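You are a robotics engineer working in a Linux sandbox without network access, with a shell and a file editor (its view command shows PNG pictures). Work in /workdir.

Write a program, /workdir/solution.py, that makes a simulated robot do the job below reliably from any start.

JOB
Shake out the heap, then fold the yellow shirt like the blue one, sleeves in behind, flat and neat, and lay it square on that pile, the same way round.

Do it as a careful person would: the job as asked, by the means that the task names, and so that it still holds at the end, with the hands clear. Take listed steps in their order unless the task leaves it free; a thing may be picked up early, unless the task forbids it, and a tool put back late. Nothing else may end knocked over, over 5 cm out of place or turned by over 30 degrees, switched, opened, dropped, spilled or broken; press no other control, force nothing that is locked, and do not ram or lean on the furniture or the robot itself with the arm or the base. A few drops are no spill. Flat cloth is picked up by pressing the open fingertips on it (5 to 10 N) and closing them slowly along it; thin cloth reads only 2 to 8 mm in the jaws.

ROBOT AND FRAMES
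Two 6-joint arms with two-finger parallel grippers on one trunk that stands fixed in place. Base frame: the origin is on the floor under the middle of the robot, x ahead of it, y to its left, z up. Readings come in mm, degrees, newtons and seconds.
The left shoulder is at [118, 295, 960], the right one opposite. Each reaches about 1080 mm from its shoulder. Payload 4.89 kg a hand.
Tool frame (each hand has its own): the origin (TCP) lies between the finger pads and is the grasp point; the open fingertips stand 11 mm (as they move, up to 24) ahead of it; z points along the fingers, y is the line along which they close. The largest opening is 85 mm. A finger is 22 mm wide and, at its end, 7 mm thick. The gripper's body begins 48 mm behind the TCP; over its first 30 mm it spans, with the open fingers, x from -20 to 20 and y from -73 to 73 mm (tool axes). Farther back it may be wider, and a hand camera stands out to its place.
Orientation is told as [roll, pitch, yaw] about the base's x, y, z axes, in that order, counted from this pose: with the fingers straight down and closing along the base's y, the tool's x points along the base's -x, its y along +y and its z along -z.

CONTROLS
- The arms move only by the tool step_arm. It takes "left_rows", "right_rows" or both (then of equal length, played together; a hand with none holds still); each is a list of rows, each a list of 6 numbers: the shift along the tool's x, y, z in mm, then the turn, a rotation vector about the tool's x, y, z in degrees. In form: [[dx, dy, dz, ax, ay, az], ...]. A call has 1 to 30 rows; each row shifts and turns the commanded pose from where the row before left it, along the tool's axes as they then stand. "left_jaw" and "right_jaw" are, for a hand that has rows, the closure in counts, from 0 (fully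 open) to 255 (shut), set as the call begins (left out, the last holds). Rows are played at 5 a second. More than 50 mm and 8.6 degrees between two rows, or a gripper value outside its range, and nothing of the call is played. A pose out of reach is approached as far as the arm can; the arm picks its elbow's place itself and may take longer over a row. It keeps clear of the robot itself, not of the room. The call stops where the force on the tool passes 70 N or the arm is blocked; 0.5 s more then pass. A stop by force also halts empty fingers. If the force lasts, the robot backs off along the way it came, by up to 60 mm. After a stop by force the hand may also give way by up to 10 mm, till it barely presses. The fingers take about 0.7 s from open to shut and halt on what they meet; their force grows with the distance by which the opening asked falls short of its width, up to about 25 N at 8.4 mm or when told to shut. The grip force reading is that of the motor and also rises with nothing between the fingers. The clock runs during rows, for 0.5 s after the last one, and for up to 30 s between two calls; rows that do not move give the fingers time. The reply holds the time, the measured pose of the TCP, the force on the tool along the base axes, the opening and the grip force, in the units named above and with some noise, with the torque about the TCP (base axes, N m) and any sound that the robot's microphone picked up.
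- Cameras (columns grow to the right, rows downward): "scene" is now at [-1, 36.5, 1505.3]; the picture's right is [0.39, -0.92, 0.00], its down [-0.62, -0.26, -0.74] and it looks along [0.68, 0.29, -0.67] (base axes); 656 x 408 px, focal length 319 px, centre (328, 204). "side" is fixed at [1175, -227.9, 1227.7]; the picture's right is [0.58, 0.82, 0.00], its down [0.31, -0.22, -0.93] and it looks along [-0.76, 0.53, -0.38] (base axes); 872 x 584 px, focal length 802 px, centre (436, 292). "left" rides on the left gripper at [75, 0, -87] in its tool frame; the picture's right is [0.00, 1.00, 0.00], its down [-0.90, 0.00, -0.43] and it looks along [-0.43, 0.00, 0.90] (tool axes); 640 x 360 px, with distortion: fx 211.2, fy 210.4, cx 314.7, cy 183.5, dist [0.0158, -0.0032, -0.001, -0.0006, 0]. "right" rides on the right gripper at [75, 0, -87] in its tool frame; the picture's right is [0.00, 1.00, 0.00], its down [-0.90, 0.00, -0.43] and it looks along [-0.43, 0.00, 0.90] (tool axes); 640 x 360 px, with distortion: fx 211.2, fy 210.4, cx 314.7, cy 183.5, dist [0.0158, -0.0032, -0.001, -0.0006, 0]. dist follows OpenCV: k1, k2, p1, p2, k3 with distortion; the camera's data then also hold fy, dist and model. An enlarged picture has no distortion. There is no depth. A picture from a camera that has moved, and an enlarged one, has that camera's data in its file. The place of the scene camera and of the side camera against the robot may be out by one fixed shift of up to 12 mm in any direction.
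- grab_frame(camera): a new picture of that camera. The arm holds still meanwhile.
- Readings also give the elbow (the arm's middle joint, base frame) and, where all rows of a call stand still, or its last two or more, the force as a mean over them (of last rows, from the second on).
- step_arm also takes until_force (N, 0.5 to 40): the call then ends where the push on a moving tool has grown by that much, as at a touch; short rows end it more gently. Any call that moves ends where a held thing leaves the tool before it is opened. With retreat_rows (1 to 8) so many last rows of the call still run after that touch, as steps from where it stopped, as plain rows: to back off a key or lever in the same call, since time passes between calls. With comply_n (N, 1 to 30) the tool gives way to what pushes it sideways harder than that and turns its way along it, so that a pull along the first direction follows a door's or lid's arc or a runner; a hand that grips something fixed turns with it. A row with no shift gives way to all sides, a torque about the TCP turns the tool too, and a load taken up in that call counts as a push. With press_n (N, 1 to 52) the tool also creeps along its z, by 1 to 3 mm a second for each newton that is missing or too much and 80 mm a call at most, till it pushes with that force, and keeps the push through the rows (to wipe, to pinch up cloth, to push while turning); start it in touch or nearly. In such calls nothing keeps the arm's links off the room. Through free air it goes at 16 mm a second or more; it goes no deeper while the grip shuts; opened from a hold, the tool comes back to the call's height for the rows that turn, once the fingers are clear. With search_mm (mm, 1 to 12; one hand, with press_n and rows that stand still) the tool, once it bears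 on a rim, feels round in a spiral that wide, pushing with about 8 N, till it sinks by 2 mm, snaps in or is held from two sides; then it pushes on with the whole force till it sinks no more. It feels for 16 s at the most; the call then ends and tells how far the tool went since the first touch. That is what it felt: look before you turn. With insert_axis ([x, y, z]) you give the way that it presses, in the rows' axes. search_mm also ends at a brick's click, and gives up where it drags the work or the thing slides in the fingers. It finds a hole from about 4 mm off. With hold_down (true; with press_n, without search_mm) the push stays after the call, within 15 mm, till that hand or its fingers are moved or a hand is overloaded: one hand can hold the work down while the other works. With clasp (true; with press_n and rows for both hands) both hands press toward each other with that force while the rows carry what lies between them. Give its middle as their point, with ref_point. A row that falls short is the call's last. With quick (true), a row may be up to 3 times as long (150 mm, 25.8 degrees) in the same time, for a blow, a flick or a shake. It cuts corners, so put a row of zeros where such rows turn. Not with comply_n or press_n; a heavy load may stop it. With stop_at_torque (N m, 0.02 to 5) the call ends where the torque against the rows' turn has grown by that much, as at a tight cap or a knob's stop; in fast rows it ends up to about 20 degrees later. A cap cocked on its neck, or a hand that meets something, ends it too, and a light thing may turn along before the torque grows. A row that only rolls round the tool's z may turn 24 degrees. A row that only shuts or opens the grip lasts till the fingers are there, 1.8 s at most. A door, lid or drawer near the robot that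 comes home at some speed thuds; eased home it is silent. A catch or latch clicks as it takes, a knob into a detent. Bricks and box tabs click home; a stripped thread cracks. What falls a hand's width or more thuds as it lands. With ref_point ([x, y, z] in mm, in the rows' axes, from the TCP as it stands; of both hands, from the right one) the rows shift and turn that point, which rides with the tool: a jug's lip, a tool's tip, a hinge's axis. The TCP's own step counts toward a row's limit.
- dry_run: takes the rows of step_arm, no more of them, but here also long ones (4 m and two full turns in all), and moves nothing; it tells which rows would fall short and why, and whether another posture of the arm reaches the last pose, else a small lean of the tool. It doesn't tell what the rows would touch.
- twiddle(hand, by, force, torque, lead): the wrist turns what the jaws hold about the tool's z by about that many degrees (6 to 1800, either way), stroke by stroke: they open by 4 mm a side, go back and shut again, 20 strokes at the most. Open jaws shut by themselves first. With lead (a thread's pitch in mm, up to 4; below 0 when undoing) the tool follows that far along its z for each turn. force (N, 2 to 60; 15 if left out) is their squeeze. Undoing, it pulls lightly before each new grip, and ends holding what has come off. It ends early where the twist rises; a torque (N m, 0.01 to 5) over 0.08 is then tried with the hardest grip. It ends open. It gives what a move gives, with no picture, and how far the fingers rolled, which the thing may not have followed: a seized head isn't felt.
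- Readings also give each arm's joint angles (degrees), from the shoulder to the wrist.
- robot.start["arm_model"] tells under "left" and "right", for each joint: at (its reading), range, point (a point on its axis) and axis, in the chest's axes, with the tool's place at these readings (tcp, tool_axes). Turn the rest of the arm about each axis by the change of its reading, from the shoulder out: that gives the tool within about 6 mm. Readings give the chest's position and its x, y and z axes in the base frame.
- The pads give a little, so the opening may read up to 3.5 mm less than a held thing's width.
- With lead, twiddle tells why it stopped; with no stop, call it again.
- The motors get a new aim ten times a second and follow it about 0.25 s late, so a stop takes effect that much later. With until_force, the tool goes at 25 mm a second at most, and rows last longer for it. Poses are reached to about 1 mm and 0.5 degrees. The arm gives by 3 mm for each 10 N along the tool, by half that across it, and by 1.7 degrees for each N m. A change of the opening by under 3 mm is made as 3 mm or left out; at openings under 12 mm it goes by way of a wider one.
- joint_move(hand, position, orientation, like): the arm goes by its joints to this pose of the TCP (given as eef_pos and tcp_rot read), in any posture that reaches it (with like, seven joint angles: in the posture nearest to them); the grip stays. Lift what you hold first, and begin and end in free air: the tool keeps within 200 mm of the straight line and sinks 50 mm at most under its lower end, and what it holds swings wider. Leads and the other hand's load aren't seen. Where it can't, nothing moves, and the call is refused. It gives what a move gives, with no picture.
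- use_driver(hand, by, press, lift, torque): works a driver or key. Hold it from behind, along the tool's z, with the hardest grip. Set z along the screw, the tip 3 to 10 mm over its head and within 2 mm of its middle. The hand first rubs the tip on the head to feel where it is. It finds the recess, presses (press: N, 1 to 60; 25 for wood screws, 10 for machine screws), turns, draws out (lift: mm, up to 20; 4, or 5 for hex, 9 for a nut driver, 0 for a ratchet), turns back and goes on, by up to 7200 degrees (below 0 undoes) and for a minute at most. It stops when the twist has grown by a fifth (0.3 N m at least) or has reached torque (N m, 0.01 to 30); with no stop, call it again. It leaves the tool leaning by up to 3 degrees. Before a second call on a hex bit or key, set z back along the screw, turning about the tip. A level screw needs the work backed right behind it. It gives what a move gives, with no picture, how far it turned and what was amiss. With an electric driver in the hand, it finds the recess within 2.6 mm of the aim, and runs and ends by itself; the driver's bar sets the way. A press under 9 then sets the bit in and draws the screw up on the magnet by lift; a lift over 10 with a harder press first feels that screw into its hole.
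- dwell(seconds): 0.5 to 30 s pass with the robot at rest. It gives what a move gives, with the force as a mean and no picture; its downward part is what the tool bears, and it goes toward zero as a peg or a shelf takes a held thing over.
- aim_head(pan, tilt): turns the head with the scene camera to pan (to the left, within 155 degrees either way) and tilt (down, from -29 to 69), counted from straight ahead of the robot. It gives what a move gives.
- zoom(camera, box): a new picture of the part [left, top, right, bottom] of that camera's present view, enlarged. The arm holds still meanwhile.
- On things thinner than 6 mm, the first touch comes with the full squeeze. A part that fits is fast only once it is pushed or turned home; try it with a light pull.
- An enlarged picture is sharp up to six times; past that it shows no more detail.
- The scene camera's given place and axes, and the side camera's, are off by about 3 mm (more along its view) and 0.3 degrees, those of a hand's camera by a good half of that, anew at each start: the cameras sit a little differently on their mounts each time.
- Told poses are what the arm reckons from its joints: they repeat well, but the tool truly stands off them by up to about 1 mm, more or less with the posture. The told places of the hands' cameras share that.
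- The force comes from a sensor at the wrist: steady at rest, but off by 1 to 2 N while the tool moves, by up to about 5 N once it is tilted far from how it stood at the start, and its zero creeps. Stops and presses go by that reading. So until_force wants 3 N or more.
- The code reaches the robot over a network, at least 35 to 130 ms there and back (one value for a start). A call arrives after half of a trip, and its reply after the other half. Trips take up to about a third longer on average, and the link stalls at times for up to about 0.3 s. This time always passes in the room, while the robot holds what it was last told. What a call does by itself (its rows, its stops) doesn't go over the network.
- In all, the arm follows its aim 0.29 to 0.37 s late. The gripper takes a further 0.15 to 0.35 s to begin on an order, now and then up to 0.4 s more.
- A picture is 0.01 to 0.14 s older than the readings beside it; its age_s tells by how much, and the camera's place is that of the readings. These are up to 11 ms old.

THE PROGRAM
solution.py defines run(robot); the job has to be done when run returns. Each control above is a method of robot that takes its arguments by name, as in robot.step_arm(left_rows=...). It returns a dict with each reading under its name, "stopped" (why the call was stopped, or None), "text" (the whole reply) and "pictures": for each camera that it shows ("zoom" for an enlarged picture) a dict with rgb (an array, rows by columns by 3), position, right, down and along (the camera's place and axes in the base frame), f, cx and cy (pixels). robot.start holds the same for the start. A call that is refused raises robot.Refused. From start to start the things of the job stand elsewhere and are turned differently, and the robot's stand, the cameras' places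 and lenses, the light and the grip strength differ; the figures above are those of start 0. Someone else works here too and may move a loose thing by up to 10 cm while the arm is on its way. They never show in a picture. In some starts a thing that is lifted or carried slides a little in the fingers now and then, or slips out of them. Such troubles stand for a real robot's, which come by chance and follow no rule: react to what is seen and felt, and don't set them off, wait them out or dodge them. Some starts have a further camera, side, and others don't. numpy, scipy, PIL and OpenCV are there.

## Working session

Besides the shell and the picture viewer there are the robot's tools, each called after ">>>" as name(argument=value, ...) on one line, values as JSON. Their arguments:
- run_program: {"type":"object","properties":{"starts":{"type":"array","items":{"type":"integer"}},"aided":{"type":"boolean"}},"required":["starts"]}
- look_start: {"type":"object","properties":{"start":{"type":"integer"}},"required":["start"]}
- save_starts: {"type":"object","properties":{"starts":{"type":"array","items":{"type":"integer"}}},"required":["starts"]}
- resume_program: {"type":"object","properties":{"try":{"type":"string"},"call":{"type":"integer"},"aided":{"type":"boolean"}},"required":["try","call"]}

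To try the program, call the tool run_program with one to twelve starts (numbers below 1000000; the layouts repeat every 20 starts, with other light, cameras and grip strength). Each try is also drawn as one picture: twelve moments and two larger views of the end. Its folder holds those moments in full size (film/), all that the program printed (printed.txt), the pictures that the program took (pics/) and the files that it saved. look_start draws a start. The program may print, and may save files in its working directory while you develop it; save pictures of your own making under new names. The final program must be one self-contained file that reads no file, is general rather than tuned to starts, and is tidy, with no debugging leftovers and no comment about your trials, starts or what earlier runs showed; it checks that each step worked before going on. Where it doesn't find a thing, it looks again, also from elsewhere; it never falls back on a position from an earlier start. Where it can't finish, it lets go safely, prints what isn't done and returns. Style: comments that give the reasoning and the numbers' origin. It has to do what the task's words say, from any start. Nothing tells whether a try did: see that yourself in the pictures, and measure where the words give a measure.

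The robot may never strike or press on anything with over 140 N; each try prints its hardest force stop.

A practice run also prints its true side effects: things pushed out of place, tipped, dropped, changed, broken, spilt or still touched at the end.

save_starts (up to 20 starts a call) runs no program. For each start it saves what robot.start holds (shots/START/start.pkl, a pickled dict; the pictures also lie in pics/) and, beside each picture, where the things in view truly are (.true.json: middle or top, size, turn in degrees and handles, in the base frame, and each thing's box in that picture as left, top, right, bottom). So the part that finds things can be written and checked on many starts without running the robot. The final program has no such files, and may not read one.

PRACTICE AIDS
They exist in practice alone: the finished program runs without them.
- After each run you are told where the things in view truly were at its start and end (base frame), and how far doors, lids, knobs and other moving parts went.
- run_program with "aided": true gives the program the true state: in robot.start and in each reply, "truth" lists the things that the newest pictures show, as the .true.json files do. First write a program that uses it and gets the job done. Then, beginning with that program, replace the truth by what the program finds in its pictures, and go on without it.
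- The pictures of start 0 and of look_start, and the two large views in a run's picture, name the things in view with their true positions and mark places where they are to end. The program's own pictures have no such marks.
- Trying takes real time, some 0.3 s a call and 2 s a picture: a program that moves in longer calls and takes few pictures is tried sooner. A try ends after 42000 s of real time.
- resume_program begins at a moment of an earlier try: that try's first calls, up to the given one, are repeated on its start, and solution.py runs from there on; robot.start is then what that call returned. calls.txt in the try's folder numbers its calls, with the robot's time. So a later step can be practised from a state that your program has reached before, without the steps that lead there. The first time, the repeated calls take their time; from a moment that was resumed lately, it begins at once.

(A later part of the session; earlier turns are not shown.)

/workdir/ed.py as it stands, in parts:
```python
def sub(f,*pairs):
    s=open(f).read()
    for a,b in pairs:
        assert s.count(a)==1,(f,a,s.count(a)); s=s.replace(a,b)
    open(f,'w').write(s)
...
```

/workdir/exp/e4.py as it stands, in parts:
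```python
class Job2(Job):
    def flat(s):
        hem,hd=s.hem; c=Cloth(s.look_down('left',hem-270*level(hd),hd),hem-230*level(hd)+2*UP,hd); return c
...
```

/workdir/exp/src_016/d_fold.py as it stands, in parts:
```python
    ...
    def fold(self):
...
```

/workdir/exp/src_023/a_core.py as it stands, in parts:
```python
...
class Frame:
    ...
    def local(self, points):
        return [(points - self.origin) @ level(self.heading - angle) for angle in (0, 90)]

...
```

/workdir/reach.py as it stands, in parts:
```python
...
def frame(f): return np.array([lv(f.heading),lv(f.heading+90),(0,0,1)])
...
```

```bash
cd /workdir; cat src/b_see.py
```

```text
# ---------------------------------------------------------------- seeing

class View:
    """A picture with its camera, cleared of the colour cast. Where that isn't known yet,
    the picture has to show the table, whose dull green top serves as a grey card."""

    TABLE_TINT = vec(.94, 1, .84)

    def __init__(self, picture, cast=None):
        self.data, self.eye = picture, vec(*picture["position"])
        self.rgb = cv2.GaussianBlur(np.array(picture["rgb"], np.float32) / 255, (0, 0), 0.7)
        if cast is None:
            # The middle of the arms' common reach, at a table's usual height.
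            top = self.colours(floor_plan(vec(750, 150, 750), 220, 8))
            top = top[(top.sum(2) > .5 * np.percentile(top.sum(2), 70)) & ~yellow(top)]
            cast = np.median(top / (top[:, 1:2] + 1e-3), axis=0) / self.TABLE_TINT
        self.cast = cast
        self.rgb /= cast

    def pixels(self, points):
        data, rays = self.data, points - self.eye
        depth = np.maximum(rays @ vec(*data["along"]), 1e-3)
        x, y = rays @ vec(*data["right"]) / depth, rays @ vec(*data["down"]) / depth
        if data.get("dist") is not None:
            k1, k2, p1, p2, k3 = data["dist"]
            x, y = np.clip(x, -2, 2), np.clip(y, -2, 2)  # the model holds in the picture only
            r2 = x * x + y * y
            gain = 1 + r2 * (k1 + r2 * (k2 + r2 * k3))
            x, y = (x * gain + 2 * p1 * x * y + p2 * (r2 + 2 * x * x),
                    y * gain + 2 * p2 * x * y + p1 * (r2 + 2 * y * y))
        return np.stack([data["f"] * x + data["cx"],
                         data.get("fy", data["f"]) * y + data["cy"]], axis=-1)

    def colours(self, grid):
        """The picture as it falls on a grid of points: RGB, black outside it."""
        where = np.clip(self.pixels(grid), -9, 9999).astype(np.float32)
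        return cv2.remap(self.rgb, where[..., 0], where[..., 1], cv2.INTER_LINEAR)


def coloured(rgb, hues, saturation, brightness=.07):
    hue, strength, value = cv2.split(cv2.cvtColor(rgb, cv2.COLOR_RGB2HSV))
    return (((hue - hues[0]) % 360 < hues[1] - hues[0]) & (strength > saturation)
            & (value > brightness))


def yellow(rgb):
    """The shirt's hue is 36 to 46 degrees and wood's under 33. Where the shirt is
    overexposed, its hue rises to 70 and it pales."""
    return coloured(rgb, (33, 62), .47) | coloured(rgb, (42, 73), .23, .88)


def blue(rgb):
    return coloured(rgb, (195, 250), .2)


def red(rgb):
    return coloured(rgb, (-15, 20), 0.5)


def disc(diameter):
    size = int(diameter) | 1
    return cv2.getStructuringElement(cv2.MORPH_ELLIPSE, (size, size))


def opened(mask, diameter):
    return cv2.morphologyEx(mask.astype(np.uint8), cv2.MORPH_OPEN, disc(diameter)) > 0


def largest(mask):
    """The largest patch of a mask with its holes filled."""
    labels, count = ndimage.label(mask)
    if not count:
        return mask
    return ndimage.binary_fill_holes(labels == 1 + np.argmax(np.bincount(labels.ravel())[1:]))


def plane(origin, down, right, rows, columns):
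    """A grid of points: origin + row * down + column * right."""
    return origin + rows[:, None, None] * down + columns[None, :, None] * right


def hanging_ends(view, top):
    """The lower ends of the cloth that hangs from `top`, as seen on the upright plane
    through it: for each the middle of its last 30 mm, and its width."""
    step, band = 3.0, 10
    grid = plane(top, -UP, level(heading_of(top - view.eye) - 90),
                 np.arange(0, 840, step), np.arange(-240, 240, step))
    labels, _ = ndimage.label(opened(yellow(view.colours(grid)), 3))
    mask = (labels > 0) & (np.bincount(labels.ravel())[labels] * step ** 2 > 1500)
    bottom = np.where(mask.any(0), len(mask) - 1 - np.argmax(mask[::-1], axis=0), -1)
    bottom[[0, -1]] = -1
    unused, ends = bottom.copy(), []
    while unused.max() > 30 and len(ends) < 4:
        first = last = int(np.argmax(unused))
        row = bottom[first]
        while row - band <= bottom[first - 1] <= row:
            first -= 1
        while row - band <= bottom[last + 1] <= row:
            last += 1
        unused[max(first - 3, 0):last + 4] = -1
        if max(bottom[first - 1], bottom[last + 1]) < row and last - first >= 3:
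            window = np.s_[row - band:row + 1, first:last + 1]
            ends.append((grid[window][mask[window]].mean(0), (last - first + 1) * step))
    return ends


def crossing(first_view, first_point, second_view, second_point):
    """Where the second view's ray passes closest to the first's, and how far apart they are."""
    one, two = first_point - first_view.eye, second_point - second_view.eye
    s, t = np.linalg.lstsq(np.c_[one, -two], second_view.eye - first_view.eye, rcond=None)[0]
    point = second_view.eye + t * two
    return point, norm(first_view.eye + s * one - point)


def lowest_end(head_view, hand_view, top):
    """The lowest hanging end that both cameras agree on, and its width for the hand."""
    found = []
    for (seen, _), (felt, width) in itertools.product(hanging_ends(head_view, top),
                                                      hanging_ends(hand_view, top)):
        point, gap = crossing(head_view, seen, hand_view, felt)
        if gap < 35 and norm((point - top)[:2]) < 170:
            scale = norm(point - hand_view.eye) / norm(felt - hand_view.eye)
            found.append((point[2] + gap, point, width * scale))
    return min(found, key=lambda end: end[0])[1:] if found else (None, None)


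def floor_plan(middle, reach, step, heading=0.0):
    """A level square grid round `middle`; rows run along `heading`, columns to its left."""
    steps = np.arange(-reach, reach + step / 2, step)
    return plane(middle, level(heading), level(heading + 90), steps, steps)


def workspace(z, step=5.0):
    """A grid over all that the arms can reach ahead of the robot."""
    return plane(vec(0, 0, z), level(0), level(90),
                 np.arange(250, 1100, step), np.arange(-450, 800, step))


def height_of_laundry(first_view, second_view):
    """The height at which the yellow and blue patches of two views fall on each other."""
    def overlap(z):
        one, two = (view.colours(workspace(z, 10)) for view in (first_view, second_view))
        return sum(np.sum(colour(one) & colour(two)) / (1 + np.sum(colour(two)))
                   for colour in (yellow, blue))
    best = max(range(500, 950, 10), key=overlap)
    return best if overlap(best) > 0.5 else None


def bare_top(view, z, known):
    """The grid and mask of the bare table top: all that is tinted like the surroundings of
    the point `known`. Shade changes the log tint by under 0.05; the floor's is 0.35 off."""
    grid = workspace(z)
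    rgb = view.colours(grid)
    tint = np.log(rgb[..., 1:] + .01) - np.log(rgb[..., :1] + .01)
    seen = (rgb.sum(2) > .2) & ~yellow(rgb) & ~blue(rgb)
    sample = seen & (np.linalg.norm(grid - at_height(known, z), axis=2) < 170)
    if not sample.any():
        return grid, sample
    alike = np.linalg.norm(tint - np.median(tint[sample], axis=0), axis=2) < .17
    return grid, largest(opened(alike & seen, 3)) & alike


class Pile:
    """The pile's top: its middle, the heading to its collar, its length and its width."""

    def __init__(self, middle, heading, length, width):
        self.middle, self.heading, self.length, self.width = middle, heading, length, width

    @classmethod
    def seen_in(cls, view, near):
        """The pile in a view from above, or None if no whole oblong of blue is there.
        Its top is domed, with the outline 20 mm lower."""
        grid = floor_plan(near - 20 * UP, 260, 2)
        points = grid[largest(opened(blue(view.colours(grid)), 9))]
        if len(points) < 3000:
            return None
        (x, y), sides, angle = cv2.minAreaRect(points[:, :2].astype(np.float32))
        if len(points) * 4 < .88 * sides[0] * sides[1]:
            return None
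        ways = [cls(vec(x, y, near[2]), nearest(angle + 90 * quarter, 0),
                    sides[quarter % 2], sides[1 - quarter % 2]) for quarter in range(4)]
        return max(ways, key=lambda pile: pile.seams(view))

    def seams(self, view):
        """How much fine line work shows where the collar would be."""
        grid = plane(self.middle, level(self.heading), level(self.heading + 90),
                     np.arange(.12 * self.length, .43 * self.length),
                     np.arange(-.3 * self.width, .3 * self.width))
        light = np.log(view.colours(grid).sum(2) + .03)
        return np.std(cv2.GaussianBlur(light, (0, 0), 2) - cv2.GaussianBlur(light, (0, 0), 6))

    def distance(self, points):
        """The level distance to it; the shirts below may stand out by 12 mm."""
        offsets = points - self.middle
        return np.hypot(*(np.maximum(abs(offsets @ level(self.heading + angle)) - size / 2 - 12, 0)
                          for angle, size in ((0, self.length), (90, self.width))))


class Cloth:
    """The yellow shirt as it lies round `near`, seen from above."""

    STEP = 2.0

    # Half of a crew neck and its shoulder in mm: along the shirt, and out from its middle.
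    NECKLINE = np.array([(0, -10), (0, 10), (4, 30), (11, 40), (19, 50), (12, 62), (6, 75),
                         (0, 88), (-6, 100)])

    def __init__(self, view, near):
        self.grid = floor_plan(near, 440, self.STEP)
        self.rgb = view.colours(self.grid)
        self.mask = largest(opened(yellow(self.rgb), 3))
        self.points = self.grid[self.mask]
        self.area = len(self.points) * self.STEP ** 2
        if self.area < 5000:
            raise Setback("the shirt was not in sight")

    def depth(self, mask):
        cells = cv2.distanceTransform(mask.astype(np.uint8), cv2.DIST_L2, 5)
        return self.STEP * np.minimum(cells, len(mask))

    def trunk(self):
        """The points of what is over 100 mm wide, which leaves out the sleeves. The 24 mm
        more put back the corners."""
        return self.grid[self.mask & (self.depth(self.depth(self.mask) < 50) < 74)]

    def end_corners(self, heading):
        """The left and right corners of the trunk's end that points toward `heading`."""
        points = self.trunk()
        if not len(points):
            raise Setback("the shirt's body was not in sight")
        along = points @ level(heading)
        points = points[along > along.max() - 90]
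        return [points[np.argsort(points @ level(heading + angle))[-3:]].mean(0)
                for angle in (45, -45)]

    @staticmethod
    def limits(keys, values, stations):
        picks = [values[abs(keys - station) < 3] for station in stations]
        if not all(len(pick) for pick in picks):
            raise Setback("the shirt does not lie as it was put down")
        return np.array([(pick.min(), pick.max()) for pick in picks]).T

    def sides(self, frame, stations):
        """How far to the right the left edge and the right edge lie, at these places along."""
        return self.limits(*frame.local(self.points), stations)

    def ends(self, frame, stations):
        """How far along the cloth begins and ends, at these places to the right."""
        return self.limits(*frame.local(self.points)[::-1], stations)

    def take_in_print(self):
        """Where the print runs over a fold it leaves a bay in the yellow, which this fills.
        Returns the print's points."""
        corners = cv2.convexHull(cv2.findNonZero(self.mask.astype(np.uint8)))
        hull = cv2.fillConvexPoly(np.zeros(self.mask.shape, np.uint8), corners, 1) > 0
        motif = largest(~opened(~opened(hull & ~yellow(self.rgb), 3), 5))
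        self.mask |= motif
        self.points = self.grid[self.mask]
        return self.grid[motif]

    def creases(self):
        """The points in narrow shadows, a fifth darker than the cloth on either side."""
        shade = cv2.morphologyEx(np.log(self.rgb[..., 0] + .02), cv2.MORPH_BLACKHAT, disc(15))
        return self.grid[(shade > .2) & (self.depth(self.mask & yellow(self.rgb)) > 10)]

    def neck(self, hem, width):
        """The frame in which NECKLINE best fits the outline of the right shoulder, and the
        mean misfit from the collar's tip on. The body is about 1.33 hems long."""
        off_outline = np.minimum(self.depth(self.mask) + self.depth(~self.mask) - self.STEP, 14)
        shifts = np.array(list(itertools.product(np.arange(-26, 27, 2.), repeat=2)))
        motif = self.grid[largest(opened(self.mask & red(self.rgb), 3))]
        if len(motif) > 100:  # the print is centred, so it shows which way the body runs
            hem = Frame(hem.origin, heading_of(motif.mean(0) - hem.origin))
        origins = hem.at(1.33 * width + shifts[:, :1], shifts[:, 1:])
        fits = []
        for turn in range(-16, 17, 4):
            line = Frame(vec(0, 0, 0), hem.heading + turn).at(*self.NECKLINE.T[..., None])
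            cells = (origins[:, None] + line - self.grid[0, 0])[..., :2] / self.STEP
            misfit = ndimage.map_coordinates(off_outline, cells.T, order=1, cval=14)
            cost = misfit.mean(0) + np.sum((shifts / (25, 16)) ** 2, axis=1) + (turn / 14) ** 2
            best = np.argmin(cost)
            fits.append((cost[best], Frame(origins[best], hem.heading + turn),
                         misfit[4:, best].mean()))
        return min(fits, key=lambda fit: fit[0])[1:]


def misplacement(view, pile):
    """How far the shirt on the pile lies ahead of its place and to the right of it, and how
    far it is turned. This goes by its near half, as the hands hide the rest."""
    frame = Frame(pile.middle + 4 * UP, pile.heading)
    cloth = Cloth(view, frame.origin)
    cloth.take_in_print()
    across, along = np.arange(-48, 49, 8.), np.arange(-45, 31, 5.)
    fold = squared(frame.moved(0, 0, 90), across, cloth.ends(frame, -across)[0])
    middle = squared(frame, along, cloth.sides(frame, along).mean(0))
    return (frame.local(fold.origin)[0] + pile.length / 2, frame.local(middle.origin)[1],
            (fold.heading - 90 + middle.heading) / 2 - frame.heading)


def fault_on_pile(view, pile):
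    """What is amiss with the shirt on the pile by the task's measures; None if nothing is."""
    frame = Frame(pile.middle + 12 * UP, pile.heading)
    cloth = Cloth(view, frame.origin)
    motif, stations = cloth.take_in_print(), range(-54, 55, 9)
    edges = np.median([cloth.ends(frame, stations), cloth.sides(frame, stations)], axis=2)
    utmost = np.array([(places.min(), places.max()) for places in frame.local(cloth.points)])
    off = edges - np.outer((pile.length, pile.width), (-.5, .5))
    uncovered = opened(blue(cloth.rgb) & ~cloth.mask, 15) & (pile.distance(cloth.grid) < 100)
    log("final", edges, utmost, pile.length, pile.width, uncovered.sum(), len(motif), frame.local(motif.mean(0)))
    if abs(off).max() > 25 or abs(np.diff(off)).max() > 25 or uncovered.any():
        return "the shirt does not match the pile's edges"
    # The collar's own tips stand 7 mm farther out than a stray part may.
    if (abs(utmost - edges) > ((15, 22), (15, 15))).any():
        return "a part of the shirt sticks out"
    # The print lies centred under the collar, so it tells where that is.
    if len(motif) < 200 or frame.local(motif.mean(0))[0] > -.1 * pile.length:
        return "the shirt does not lie the same way round as the pile"
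    if abs(frame.local(motif.mean(0))[1] - edges[1].mean()) > 18:
        return "the shirt's front lies off the middle"
    # The collar throws shadows of its own. Below it, 160 mm2 are a crease 30 mm long.
    if np.sum(frame.local(cloth.creases())[0] < pile.length / 6) * Cloth.STEP ** 2 > 160:
        return "the shirt is creased"
    return None


def squared(frame, stations, rights):
    """The frame moved sideways and turned onto the line through most of these places."""
    first, second = np.triu_indices(len(stations), 3)
    slope = np.median((rights[second] - rights[first]) / (stations[second] - stations[first]))
    return frame.moved(0, np.median(rights - slope * stations), -np.degrees(np.arctan(slope)))


def hanging_sheet(view, left, right):
    """The cloth that hangs between two points, seen on their upright plane in steps of
    3 mm: its outline's mask, and the mask of its yellow."""
    grid = plane((left + right) / 2, -UP, level(heading_of(right - left)),
                 np.arange(0, 600, 3.), np.arange(-210, 210, 3.))
    cloth = yellow(view.colours(grid))
    return largest(opened(cloth, 3)), cloth


def drop_of(sheet):
    """How far down a hanging sheet reaches."""
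    return 3 * np.flatnonzero(sheet.any(1)).max(initial=0)


def cloth_at_palm(view, hand):
    """Whether a hand's own camera shows cloth in the last 18 mm before its palm."""
    _, across, along = axes_of(hand).T
    grid = plane(hand[:3], along, across, np.arange(-70., -52), np.arange(-15., 16))
    return yellow(view.colours(grid)).mean() > .25


def hem_hangs_free(view, left_cuff, right_cuff):
    """Held by its cuffs, the shirt drapes over its armpits. A free body ends in a level
    hem about a third of the span wide, and nearly as far down."""
    mask, _ = hanging_sheet(view, left_cuff, right_cuff)
    depth = 3 * (len(mask) - np.argmax(mask[::-1], axis=0) - np.median(np.argmax(mask, axis=0)))
    depth, span = depth * mask.any(0), norm(left_cuff - right_cuff)
    return depth.max() > .27 * span and .32 < 3 * np.sum(depth > depth.max() - 45) / span < .45
```

```bash
cd /workdir; cat src/c_job.py
```

```text
# ---------------------------------------------------------------- the job

HANG = vec(700, 80, 1590)  # as high as both arms reach, in full view of the head
GAZE = vec(18, 38)  # the head's pan and tilt that show the table and what hangs over it
# Heading and lean of a hand that holds the cloth up there, and of one that takes its end.
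HOLD = {"left": (-25, 75), "right": (40, 85)}
TAKE = {"left": (-22, 72), "right": (55, 72)}


def both(value):
    return {hand: value for hand in HANDS}


def by_hand(stops):
    """From a list of stops, each with a pose for every hand, to a way for every hand."""
    return {hand: [stop[hand] for stop in stops] for hand in stops[0]}


def raised(start, height):
    return start + pose(height * UP)


class Job:
    """The steps of the job. Each raises Setback where it finds that it did not work."""

    def __init__(self, robot):
        self.rig = Rig(robot)
        self.from_head = None  # the pile as the head saw it
        self.hem = None  # the frame of the shirt as it lies
        self.width = self.length = None  # of its body
        self.half = None  # from its middle to the line of a side fold

    # ---- looking round

    def aside(self, hand):
        """Out of the cameras' way, but over the table in case cloth clings to the hand."""
        return pose((max(self.rig.edge + 20, 470), {"left": 720, "right": -230}[hand], 1080),
                    {"left": 0, "right": 30}[hand])

    def go(self, goals, jaws=None):
        """Send the hands to these poses by way of free air; a hand with none steps aside.
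        If the straight way leads too near an arm's own base, they go round farther out."""
        rig = self.rig
        for out, up in ((0, 110), (570, 170), (640, 280)):
            ways = {}
            for hand in HANDS:
                ends = rig.aim[hand], goals.get(hand, self.aside(hand))
                ways[hand] = [end + pose((max(out - end[0], 0), 0, max(rig.table + up - end[2], 0)))
                              for end in ends] + [ends[1]]
            ways = rig.in_turns(ways)
            if ways:
                break
        if not rig.move(ways, 620, jaws):
            raise Setback("a hand was stopped on its way")

    def look_down(self, hand, target, heading, height=540):
        """A picture from above, with `target` 16 degrees over the picture's middle, clear
        of the fingers. Where the arm can't get right above, it looks from nearer by."""
        for back in range(0, 700, 30):
            # The camera sits at (75, 0, -87) on the tool and looks 25.5 degrees inward.
            eye = pose(target + height * UP - back * level(heading), heading,
                       np.degrees(np.arctan2(back, height)) + 16 - 25.5)
            stand = eye + pose(axes_of(eye) @ vec(-75, 0, 87 + TIPS))
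            if Postures(hand, stand[None]).easy[0]:
                self.go({hand: stand}, {hand: WIDE})
                return self.rig.picture(hand)
        raise Setback("a thing lies out of the arms' reach")

    def feel_height(self, hand, point):
        """Lower the shut fingertips from `point` till they touch."""
        rig = self.rig
        start = rig.settle({hand: pose(point, heading_of(point - shoulder(hand)))}, True)[0]
        if not start:
            raise Setback("a thing lies out of the arms' reach")
        self.go(start, {hand: 0})
        rig.play(rig.tracks({hand: [raised(start[hand], -140)]}, 25), until_force=3)
        if not rig.reading["stopped"]:
            raise Setback("nothing was felt under the hand")
        touch = rig.measured(hand)
        return touch[2] - FINGER / 2 * abs(np.sin(np.radians(touch[4])))

    def feel_edge(self, seen):
        """The x of the table's near edge, felt with the side of the shut fingertips."""
        rig = self.rig
        start = pose((seen - 36, 120, rig.table - 12))
        self.go({"left": raised(start, 35)}, {"left": 0})
        rig.move({"left": [start]}, 25, until_force=4)
        rig.move({"left": [rig.aim["left"] + pose((50, 0, 0))]}, 12, until_force=3)
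        touch = rig.measured("left")
        if not rig.reading["stopped"] or touch[2] > rig.table - 6:
            raise Setback("the table's edge was not felt")
        rig.move({"left": [touch + pose((-15, 0, 30))]})
        log("edge", seen, touch[0] + 11)
        return touch[0] + FINGER / 2

    def overview(self, colour, z):
        """The middle of the largest patch of a colour, as the head sees it at height z.
        Blue that runs out of the workspace is a cap on the robot's own arm."""
        self.go({})
        for aside in (0, -33, 27):
            if aside:
                self.rig.turn_head(*GAZE + (aside, 0))
            grid = workspace(z)
            mask = opened(colour(self.rig.picture("scene").colours(grid)), 5)
            labels, _ = ndimage.label(mask)
            rim = np.concatenate([labels[0], labels[-1], labels[:, 0], labels[:, -1]])
            points = grid[largest(mask & ~np.isin(labels, rim) if colour is blue else mask)]
            if aside:
                self.rig.turn_head(*GAZE)
            if len(points) > 300:  # 75 cm2, a quarter of a folded shirt
                return points.mean(0)
        raise Setback(f"the {colour.__name__} shirt was not found")

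    def survey(self):
        """Find the table's height and near edge, and the pile."""
        rig = self.rig
        self.go({})
        rig.turn_head(*GAZE)
        for y in (260, 0, 520):
            self.go({"left": pose((570, y, 1170), 0, 0)})
            view = rig.picture("left")
            height = height_of_laundry(rig.head_view, view)
            if height:
                break
        else:
            raise Setback("the shirts were not found")
        heap, pile = self.overview(yellow, height), self.overview(blue, height)
        # The table is felt 70 mm clear of all things, near where the left hand waits.
        grid, bare = bare_top(view, height - 40, heap)
        spots = grid[ndimage.binary_erosion(bare, disc(29)) & (grid[..., 1] > 100)]
        if not len(spots):
            raise Setback("no bare place was found on the table")
        spot = spots[np.argmin(np.linalg.norm(spots - vec(550, 600, height), axis=1))]
        rig.table = self.feel_height("left", at_height(spot, height + 10))
        grid, bare = bare_top(view, rig.table, heap)
        rig.edge = self.feel_edge(np.median(grid[np.argmax(bare, axis=0), 0, 0][bare.any(0)]))
        # The pile's size in a picture depends on its height, so it is measured once more.
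        self.find_pile(pile)
        pile, rig.pile = rig.pile.middle, None
        top = self.feel_height("right", pile + 35 * UP)
        if top < rig.table + 12:
            raise Setback("the pile was not felt where it was seen")
        self.find_pile(at_height(pile, top))

    def find_pile(self, near):
        """Measure the pile with the right hand's camera, if need be from elsewhere."""
        for heading, height in ((20, 340), (50, 480), (-10, 480)):
            pile = Pile.seen_in(self.look_down("right", near, heading, height), near)
            if pile:
                self.rig.pile = pile
                self.from_head = self.glance_at_pile() or pile
                return
            near = self.overview(blue, near[2])
        raise Setback("the pile could not be made out")

    def view_of_pile(self):
        middle = self.rig.pile.middle
        return self.rig.close_up([middle + vec(x, y, 0) for x in (-240, 240) for y in (-240, 240)])

    def glance_at_pile(self):
        return Pile.seen_in(self.view_of_pile(), self.rig.pile.middle)

    def follow_pile(self):
        """Somebody may move the pile. The head's place is known to 12 mm only, so the head
        just tells the change. A pile that seems to have shrunk is partly hidden."""
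        pile, before, now = self.rig.pile, self.from_head, self.glance_at_pile()
        log("glance", now and [now.middle - before.middle, now.heading - before.heading, now.length + now.width - before.length - before.width])
        if now and abs(now.length + now.width - before.length - before.width) < 14:
            shift, turn = now.middle - before.middle, nearest(now.heading - before.heading, 0, 90)
            if norm(shift) > 9 or abs(turn) > 5:
                self.rig.pile = Pile(pile.middle + shift, pile.heading + turn,
                                     pile.length, pile.width)
                self.from_head = now

    # ---- from the heap to both cuffs
    # Whatever it hangs from, a long-sleeved shirt's lowest point is a cuff or a corner of
    # the hem; from either of those, the lowest is a cuff.

    @staticmethod
    def lookout(hand, z):
        """Where a hand waits, with its camera on the hanging cloth at height z."""
        return ahead(pose(at_height(HANG, z), *TAKE[hand]), -140)

    @staticmethod
    def holding(hand, point):
        return ahead(pose(point, *HOLD[hand]), TIPS)

    def spot_on_heap(self, attempt):
        """A place under the heap, well inside its outline and elsewhere at each attempt.
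        It is on the pile only if the shirt lies there."""
        rig = self.rig
        near = self.overview(yellow, rig.table + 25)
        hand = "left" if near[1] > -20 else "right"
        cloth = Cloth(self.look_down(hand, near, -20 * SIDE[hand], 380), near)
        beside = rig.pile.distance(cloth.grid) > 0
        depth, ground = cloth.depth(cloth.mask & beside), rig.table
        on_pile = cloth.depth(cloth.mask & ~beside)
        if depth.max() < min(on_pile.max(), 35):
            depth, ground = on_pile, rig.pile.middle[2]
        inside = cloth.grid[depth >= min(depth.max() * .8, 35)]
        wanted = inside.mean(0) + min(attempt, 1) * 50 * level(100 * attempt)
        return at_height(inside[np.argmin(np.linalg.norm(inside - wanted, axis=1))], ground)

    def lift_heap(self, attempt):
        """Take the heap and hang it up. Returns the hand that has it."""
        rig, spot = self.rig, self.spot_on_heap(attempt)
        for hand in ("right", "left"):
            grasp = rig.settle({hand: pose(spot + 22 * UP, heading_of(spot - shoulder(hand)))},
                               touching=True)[0]
            way = grasp and rig.plan({hand: [raised(ahead(grasp[hand], -60), 20), grasp[hand]]})
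            if way:
                break
        else:
            raise Setback("the shirt lies out of reach")
        if attempt:  # by now it may lie too flat for a plain grasp
            self.pinch([{hand: raised(grasp[hand], -22)}], 42, 7)
        else:
            self.go({hand: way[hand][0]}, {hand: 42})
            rig.move(way, 120)
            rig.grip({hand: 0})
        if not rig.holds(hand):
            raise Setback("the fingers did not get the heap")
        free = OTHER[hand]
        stand = self.lookout(free, 1200)
        lifted = rig.plan({hand: [pose(at_height(.8 * spot + .2 * HANG, rig.table + 330),
                                       rig.aim[hand][3], 30)]})[hand]
        rig.move({hand: lifted + [self.holding(hand, HANG)],
                  free: [.7 * rig.aim[free] + .3 * stand, stand]}, 500, {free: WIDE}, smooth=5)
        return hand

    def take_lowest(self, holder):
        """The free hand takes the lowest end. Returns the hands' distance."""
        rig, hand = self.rig, OTHER[holder]
        for attempt in range(5):
            head = rig.close_up([HANG + vec(0, y, z) for y in (-170, 170) for z in (-150, -850)])
            ends = hanging_ends(head, HANG)
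            if not ends or not rig.holds(holder):
                return None
            end, width = lowest_end(head, rig.picture(hand), HANG)
            if end is None or end[2] > ends[0][0][2] + 110:
                rig.move({hand: [self.lookout(hand, max(ends[0][0][2], rig.table + 150))]}, 500)
                continue
            end[2] = max(end[2] + 10, rig.table + 135)  # the hand's camera needs that room
            if width > 58:  # two ends side by side: take one of them
                end += 38 * level(TAKE[hand][0] + 90 + 180 * attempt)
            # A cuff is 45 mm wide. Seen edge on, it reaches toward the palm, where it could jam.
            grasp = ahead(pose(end, *TAKE[hand]), np.interp(width, (25, 55), (10, 22)))
            rig.move(rig.plan({hand: [ahead(grasp, -70), grasp]}))
            rig.grip({hand: 0}, 6)
            if rig.holds(*HANDS):
                return norm((rig.aim[hand] - rig.aim[holder])[:3])
            rig.move({hand: [ahead(rig.aim[hand], -75), self.lookout(hand, end[2])]},
                     jaws={hand: WIDE}, rest=3)
        return None

    def hand_over(self, holder, distance):
        """Let the cloth down onto the other hand, which then hangs it up."""
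        rig, hand = self.rig, OTHER[holder]
        gap, side = min(.8 * distance, 300), SIDE[holder]
        top = self.holding(hand, vec(700, 200, 1330))
        low = pose(top[:3] + gap * vec(0, .9 * side, -.3), -50 * side, 45)
        rising, sinking = (rig.aim[hand] + top) / 2, (rig.aim[holder] + low) / 2
        sinking[:3] = rising[:3] + gap * vec(0, .75 * side, .6)
        rig.move(rig.plan({hand: [rising, top], holder: [sinking, low]}), 450)
        rig.grip({holder: WIDE}, 3)
        away, stand = ahead(rig.aim[holder], -90), self.lookout(holder, rig.table + 160)
        rig.move({hand: [raised(top, 40), self.holding(hand, at_height(HANG, 1400)),
                         self.holding(hand, HANG)],
                  holder: [away, .6 * away + .4 * stand, stand]}, 520, smooth=7)

    def take_cuffs(self, attempt):
        """Returns the span from cuff to cuff, which is about 700 mm. No other two points of
        the shirt lie over 640 mm apart."""
        holder = self.lift_heap(attempt)
        for _ in range(4):
            span = self.take_lowest(holder)
            if not span:
                break
            if span > 640:
                return span
            self.hand_over(holder, span)
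            holder = OTHER[holder]
        raise Setback("the cuffs were not caught")

    # ---- shaking out

    @staticmethod
    def cuff_stop(middle, span, slope=0, lean=45):
        """The hands `span` apart, the left one higher by `slope` degrees."""
        half = span / 2 * vec(0, *level(slope)[:2])
        return {"left": pose(middle + half, -35, lean), "right": pose(middle - half, 50, lean)}

    def matched(self, stops):
        """The hands' ways through the stops, with each camera on the side where it is now."""
        return {hand: np.array(way) if abs(nearest(way[0][3] - self.rig.aim[hand][3], 0)) < 90
                else half_turned(np.array(way)) for hand, way in by_hand(stops).items()}

    def carry(self, stops, speed, down=False, **options):
        """Move what the hands hold through the stops, and make sure they still have it.
        Where it is put `down`, the last stop keeps its tilt if it can."""
        ways = self.matched(stops)
        ways = down and self.rig.plan(ways, [len(stops) - 1]) or self.rig.plan(ways)
        arrived = self.rig.move(ways, speed, **options)
        if not self.rig.holds(*stops[0]):
            raise Setback("the shirt slipped out of the fingers")
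        if not arrived:
            raise Setback("a hand was stopped on its way")

    def snap(self, middle, span, sways):
        """Let the shirt sag and snap it taut, once for each sway along x."""
        rig, stops = self.rig, []
        for sway in sways:
            stops += [self.cuff_stop(middle + vec(share * sway, 0, z), span - slack)
                      for share, z, slack in ((0, 0, 110), (-.8, -50, 220), (-.8, -50, 220),
                                              (0, 25, 0), (.8, 25, 0))]
        stops += [self.cuff_stop(middle, span)] * 2
        rig.play({hand: np.array(way) for hand, way in by_hand(stops).items()}, quick=True)
        if not rig.holds(*HANDS):
            raise Setback("the shirt slipped out of the fingers")

    def shake_out(self, span):
        """Spread the sleeves and shake till the body hangs free. It may have come to
        ride on the line of the sleeves; then tipping that line the other way throws it off."""
        rig, middle = self.rig, vec(690, 200, 1230)
        upright = 90 * np.sign(rig.aim["left"][2] - rig.aim["right"][2])
        start, end, stops = dict(rig.aim), self.cuff_stop(middle, span), []
        for share in (.25, .5, .75):
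            centre = (1 - share) * (start["left"] + start["right"])[:3] / 2 + share * middle
            stops.append(self.cuff_stop(centre, .96 * span, (1 - share) * upright))
            for hand in HANDS:
                stops[-1][hand][3:] = ((1 - share) * start[hand] + share * end[hand])[3:]
        self.carry(stops + [end], 400)
        for attempt in range(5):
            if attempt and attempt % 2 == 0:
                self.carry([self.cuff_stop(middle - vec(0, 120, 0) * share, .97 * span,
                                           -.8 * share * upright, 45 + 30 * share)
                            for share in (.33, .67, 1, .67, .33, 0)], 450, smooth=2)
                upright = -upright
            self.snap(middle, span, (70, -70, 70, 70) if attempt else (40, -40))
            view = rig.close_up([middle + vec(0, y, z) for y in (-300, 300) for z in (20, -420)])
            if hem_hangs_free(view, rig.aim["left"][:3], rig.aim["right"][:3]):
                return
        raise Setback("the body stayed wound round the sleeves")

    def lay_by_cuffs(self, span):
        """Touch the hem down and draw the body out from it, away from the robot."""
        rig = self.rig
        # Half the span and the pile's half width to its left, so that no sleeve lands on it.
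        spot = vec(max(rig.edge + 30, 520), max(rig.pile.middle[1] + 410, 280), rig.table)
        self.carry([self.cuff_stop(spot + vec(x, 0, z), span - slack, lean=lean)
                    for x, z, slack, lean in ((10, 440, 20, 45), (10, 340, 20, 45),
                                              (290, 130, 30, 30), (380, 80, 190, 0))],
                   330, smooth=3)
        self.flick_off(HANDS)
        if self.pluck():
            raise Setback("a cuff caught in the gripper")
        self.hem = Frame(spot + vec(100, 0, 0), 0)

    def flick_off(self, hands):
        """Open, flick off what may cling to a finger, and rise straight."""
        rig = self.rig
        rig.grip(dict.fromkeys(hands, WIDE), 3)
        rig.play({hand: np.array([rig.aim[hand] + pose((0, SIDE[hand] * y, z)) for y, z in
                                  ((-25, 45), (35, 10), (-25, 60), (35, 25), (0, 110))])
                  for hand in hands}, quick=True)

    # ---- after a setback

    def let_down(self):
        """The higher of the hands that still have the shirt lets it down on the free part of
        the table, and both step aside."""
        rig = self.rig
        holders = sorted(filter(rig.holds, HANDS), key=lambda hand: -rig.aim[hand][2])
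        if holders and rig.pile:
            hand, free = holders[0], OTHER[holders[0]]
            rig.grip({free: WIDE}, 3)
            spot = self.beside_pile(max(rig.edge + 200, 650), 130, 220, 300)
            over = pose(spot + 480 * UP, heading_of(spot - shoulder(hand)), 30)
            away = ahead(rig.aim[free], -60) + pose((0, 60 * SIDE[free], 30))
            rig.move(rig.plan({free: [away], hand: [raised(rig.aim[hand], 15)]}))
            self.go(rig.settle({hand: over})[0] or {hand: over})
            rig.move(rig.plan({hand: [pose(spot + 70 * UP, over[3])]}), 300)
            self.flick_off([hand])
        self.go({}, both(WIDE))

    def pluck(self):
        """Cloth that has caught in an open gripper hangs from its palm, 48 mm behind the TCP.
        The other hand takes it just below, and this one draws back. Tells if there was any."""
        rig = self.rig
        for hand, free in OTHER.items():
            if cloth_at_palm(rig.picture(hand), rig.aim[hand]):
                break
        else:
            return False
        top = ahead(pose(HANG - 220 * UP, HOLD[hand][0], 50), TIPS + 48)
        grasp = ahead(pose(HANG - 400 * UP, *TAKE[free]), TIPS)
        rig.move(rig.plan({hand: [raised(rig.aim[hand], 150), top],
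                           free: [rig.aim[free], self.lookout(free, 1100)]}), 400, smooth=7)
        rig.move(rig.plan({free: [ahead(grasp, -90), grasp]}))
        rig.grip({free: 0}, 6)
        rig.move(rig.plan({hand: [self.holding(hand, HANG)]}), 40, until_force=30)
        return True

    def put_down(self):
        """Get the shirt out of both hands and onto the table."""
        for attempt in range(3):
            self.let_down()
            if attempt == 2 or not (self.rig.pile and self.pluck()):
                return
```

```bash
cd /workdir; export OMP_NUM_THREADS=1; python3 - <<'E'
from ed import *
sub('src/b_see.py',
('''    far it is turned. This goes by its near half, as the hands hide the rest."""''',
 '''    far it is turned. This goes by its near half, as the hands hide the rest. The fold belongs
    6 mm inside the pile's edge, because it spreads when it is patted flat."""'''),
('''    return (frame.local(fold.origin)[0] + pile.length / 2, frame.local(middle.origin)[1],''',
 '''    return (frame.local(fold.origin)[0] + pile.length / 2 - 6, frame.local(middle.origin)[1],'''),
('''Below it, 160 mm2 are a crease 30 mm long.''','''Below it, 260 mm2 are a crease 50 mm long.'''),
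('''Cloth.STEP ** 2 > 160:''','''Cloth.STEP ** 2 > 260:'''))
E
./mk.sh 30000 src/a_core.py src/b_see.py src/c_job.py src/d_fold.py; cat src/dev.py; python3 reach.py seed=1 | grep -v " ok " | tail; cat last.py | head -40; cat meas.py
```

```text
# ======== development wrapper
import time as _time, traceback as _tb
_LOG=[None]; VAR={}
def V(name,default): return VAR.get(name,default)
_IDS={}
def _r(x):
    if isinstance(x,np.ndarray): return np.round(x,1).tolist()
    if isinstance(x,(float,np.floating)): return round(float(x),2)
    if isinstance(x,(list,tuple)): return [_r(y) for y in x]
    if isinstance(x,dict): return {k:_r(y) for k,y in x.items()}
    return x
def log(*a):
    if _LOG[0] is None: _LOG[0]=open('log.txt','a')
    print(*[_r(x) for x in a],file=_LOG[0],flush=True)
class _Late(BaseException): pass
class _Spy:
    def __init__(s,r): s._r=r; s.start=r.start; s.Refused=r.Refused; s.n=0; s.t0=_time.time(); s.shirt=None; s.pile=None
    def __getattr__(s,name):
        f=getattr(s._r,name)
        def call(**k):
            if LIMIT<_time.time()-T0 and _time.time()-s.t0>LIMIT-600: raise _Late()
            r=f(**k); s.n+=1
            o={a:b for a,b in k.items() if not a.endswith('rows') and a!='box'}
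            hs=[h for h in HANDS if h+'_rows' in k and h+'_eef_pos' in r]
            who='>'.join(x.name for x in _tb.extract_stack() if x.filename.endswith('solution.py') and x.name not in('run','call','play','move','travel','picture','close_up'))
            log(f"#{s.n} {who} {name[:4]} {len(k[hs[0]+'_rows']) if hs else ''} {o} t={r.get('clock')} real={_time.time()-s.t0:.0f}",*[f"| {h[0]} {[round(x) for x in r[h+'_eef_pos']]} {[round(x) for x in r[h+'_tcp_rot']]} F{r[h+'_ft_force']} w{r[h+'_gripper_width']}" for h in hs], ('STOP '+r['stopped'][:110]) if r.get('stopped') else '')
            extra=[l for l in r.get('text','').split('\n') if (l.split(':')[0] not in r or 'short' in l or 'sound' in l or 'heard' in l) and l!=r.get('stopped') and 'allow a turn' not in l]
            if extra and hs: log('    TEXT',' / '.join(extra)[:300])
            for t in r.get('truth') or []:
                if t['name']=='yellow shirt' and r.get('pictures'): s.shirt=t; log('    truth',{a:t[a] for a in t if a not in('name','box')})
                if t['name']=='folded blue shirt' and r.get('pictures'): s.pile=t
            return r
        return call
_run=run
def run(robot):
    VAR.clear()
    for k,p in _IDS.items():
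        if np.linalg.norm(np.array(p)-robot.start['left_eef_pos'][:2])<1: VAR.update(globals().get('VARS',{}).get(k,{}))
    log('VAR',VAR)
    try: _run(_Spy(robot))
    except _Late: print('cut by wall limit')
    except Exception: log(_tb.format_exc()); print(_tb.format_exc()[-120:])
"""last.py RUN starts: last right-hand picture, rectified into the pile's frame (collar up), with the pile's outline"""
from fin import *
import glob
ims=[]
for k in sys.argv[2:]:
    f=sorted(glob.glob(f'runs/{sys.argv[1]}_start{k}/pics/*_right.png'))[-1]; i=int(k)%20
    a=top(f,300,380,790,HD[i],PX[i]); r=int(92*380/300); cv2.rectangle(a,(190-r,190-r),(190+r,190+r),(255,255,255),1); ims.append(lab(a,k))
sheet(ims,4,'v/a.png')
"""meas.py RUN starts: measures of the last picture in the pile's frame"""
from col import *
from scipy.signal import find_peaks
OV={'023':{1006:(752,-93,-2),1012:(657,-83,25),1009:(813,-74,13)}}
R=[]
for k in sys.argv[2:]:
    k,_,n=k.partition(':'); F=sorted(glob.glob(f'runs/{sys.argv[1]}_start{k}/pics/{n}*_right.png')); i=int(k)%20
    x,y,hd=OV.get(sys.argv[1],{}).get(int(k),(*PX[i],HD[i])); v=m.View(load(F[-1])); fr=m.Frame(m.vec(x,y,793),hd); c=m.Cloth(v,fr.origin)
    hull=c.grid[m.largest(m.opened(m.red(c.rgb)&(np.linalg.norm(c.grid-fr.origin,axis=2)<130),3))]; mot=c.take_in_print()
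    a,r=fr.local(c.points); st=np.arange(-54,55,9.); e=c.ends(fr,st); s=c.sides(fr,st)
    rot=lambda y:np.degrees(np.polyfit(st,y,1)[0]); ha,hr=fr.local(hull.mean(0)); l,rr=c.sides(fr,[ha+25])[:,0]
    xs=np.arange(-74,75,2.); top_=np.array([a[abs(r-x)<1.5].max() if (abs(r-x)<1.5).any() else 0 for x in xs]); top_=top_-np.polyval(np.polyfit(xs,top_,1),xs)
    tl,tr=xs[:30][top_[:30].argmax()],xs[45:][top_[45:].argmax()]; l2,r2=c.sides(fr,[np.median(e[1])-35])[:,0]
    cr=fr.local(c.creases())[0]
    row=[np.median(e[0]),np.median(e[1]),np.median(s[0]),np.median(s[1]),a.min(),a.max(),r.min(),r.max(),rot(e[0]),-rot(s[0]),-rot(s[1]),hr-(l+rr)/2,rr-hr,(tl+tr)/2-(l2+r2)/2,r2-(tl+tr)/2,4*np.sum(cr<30),4*np.sum(cr>=30)]
    R.append(row); print(k,*[f'{x:6.0f}' for x in row])
print('    ',*[f'{x:>6}' for x in 'near far left right amin amax rmin rmax rotN rotL rotR print pr-R collar co-R crease crC'.split()])
print('mean',*[f'{x:6.1f}' for x in np.mean(R,0)]); print('sd  ',*[f'{x:6.1f}' for x in np.std(R,0)])
```

```bash
cd /workdir; cp -r src exp/src_027
```

```text
(no output)
```

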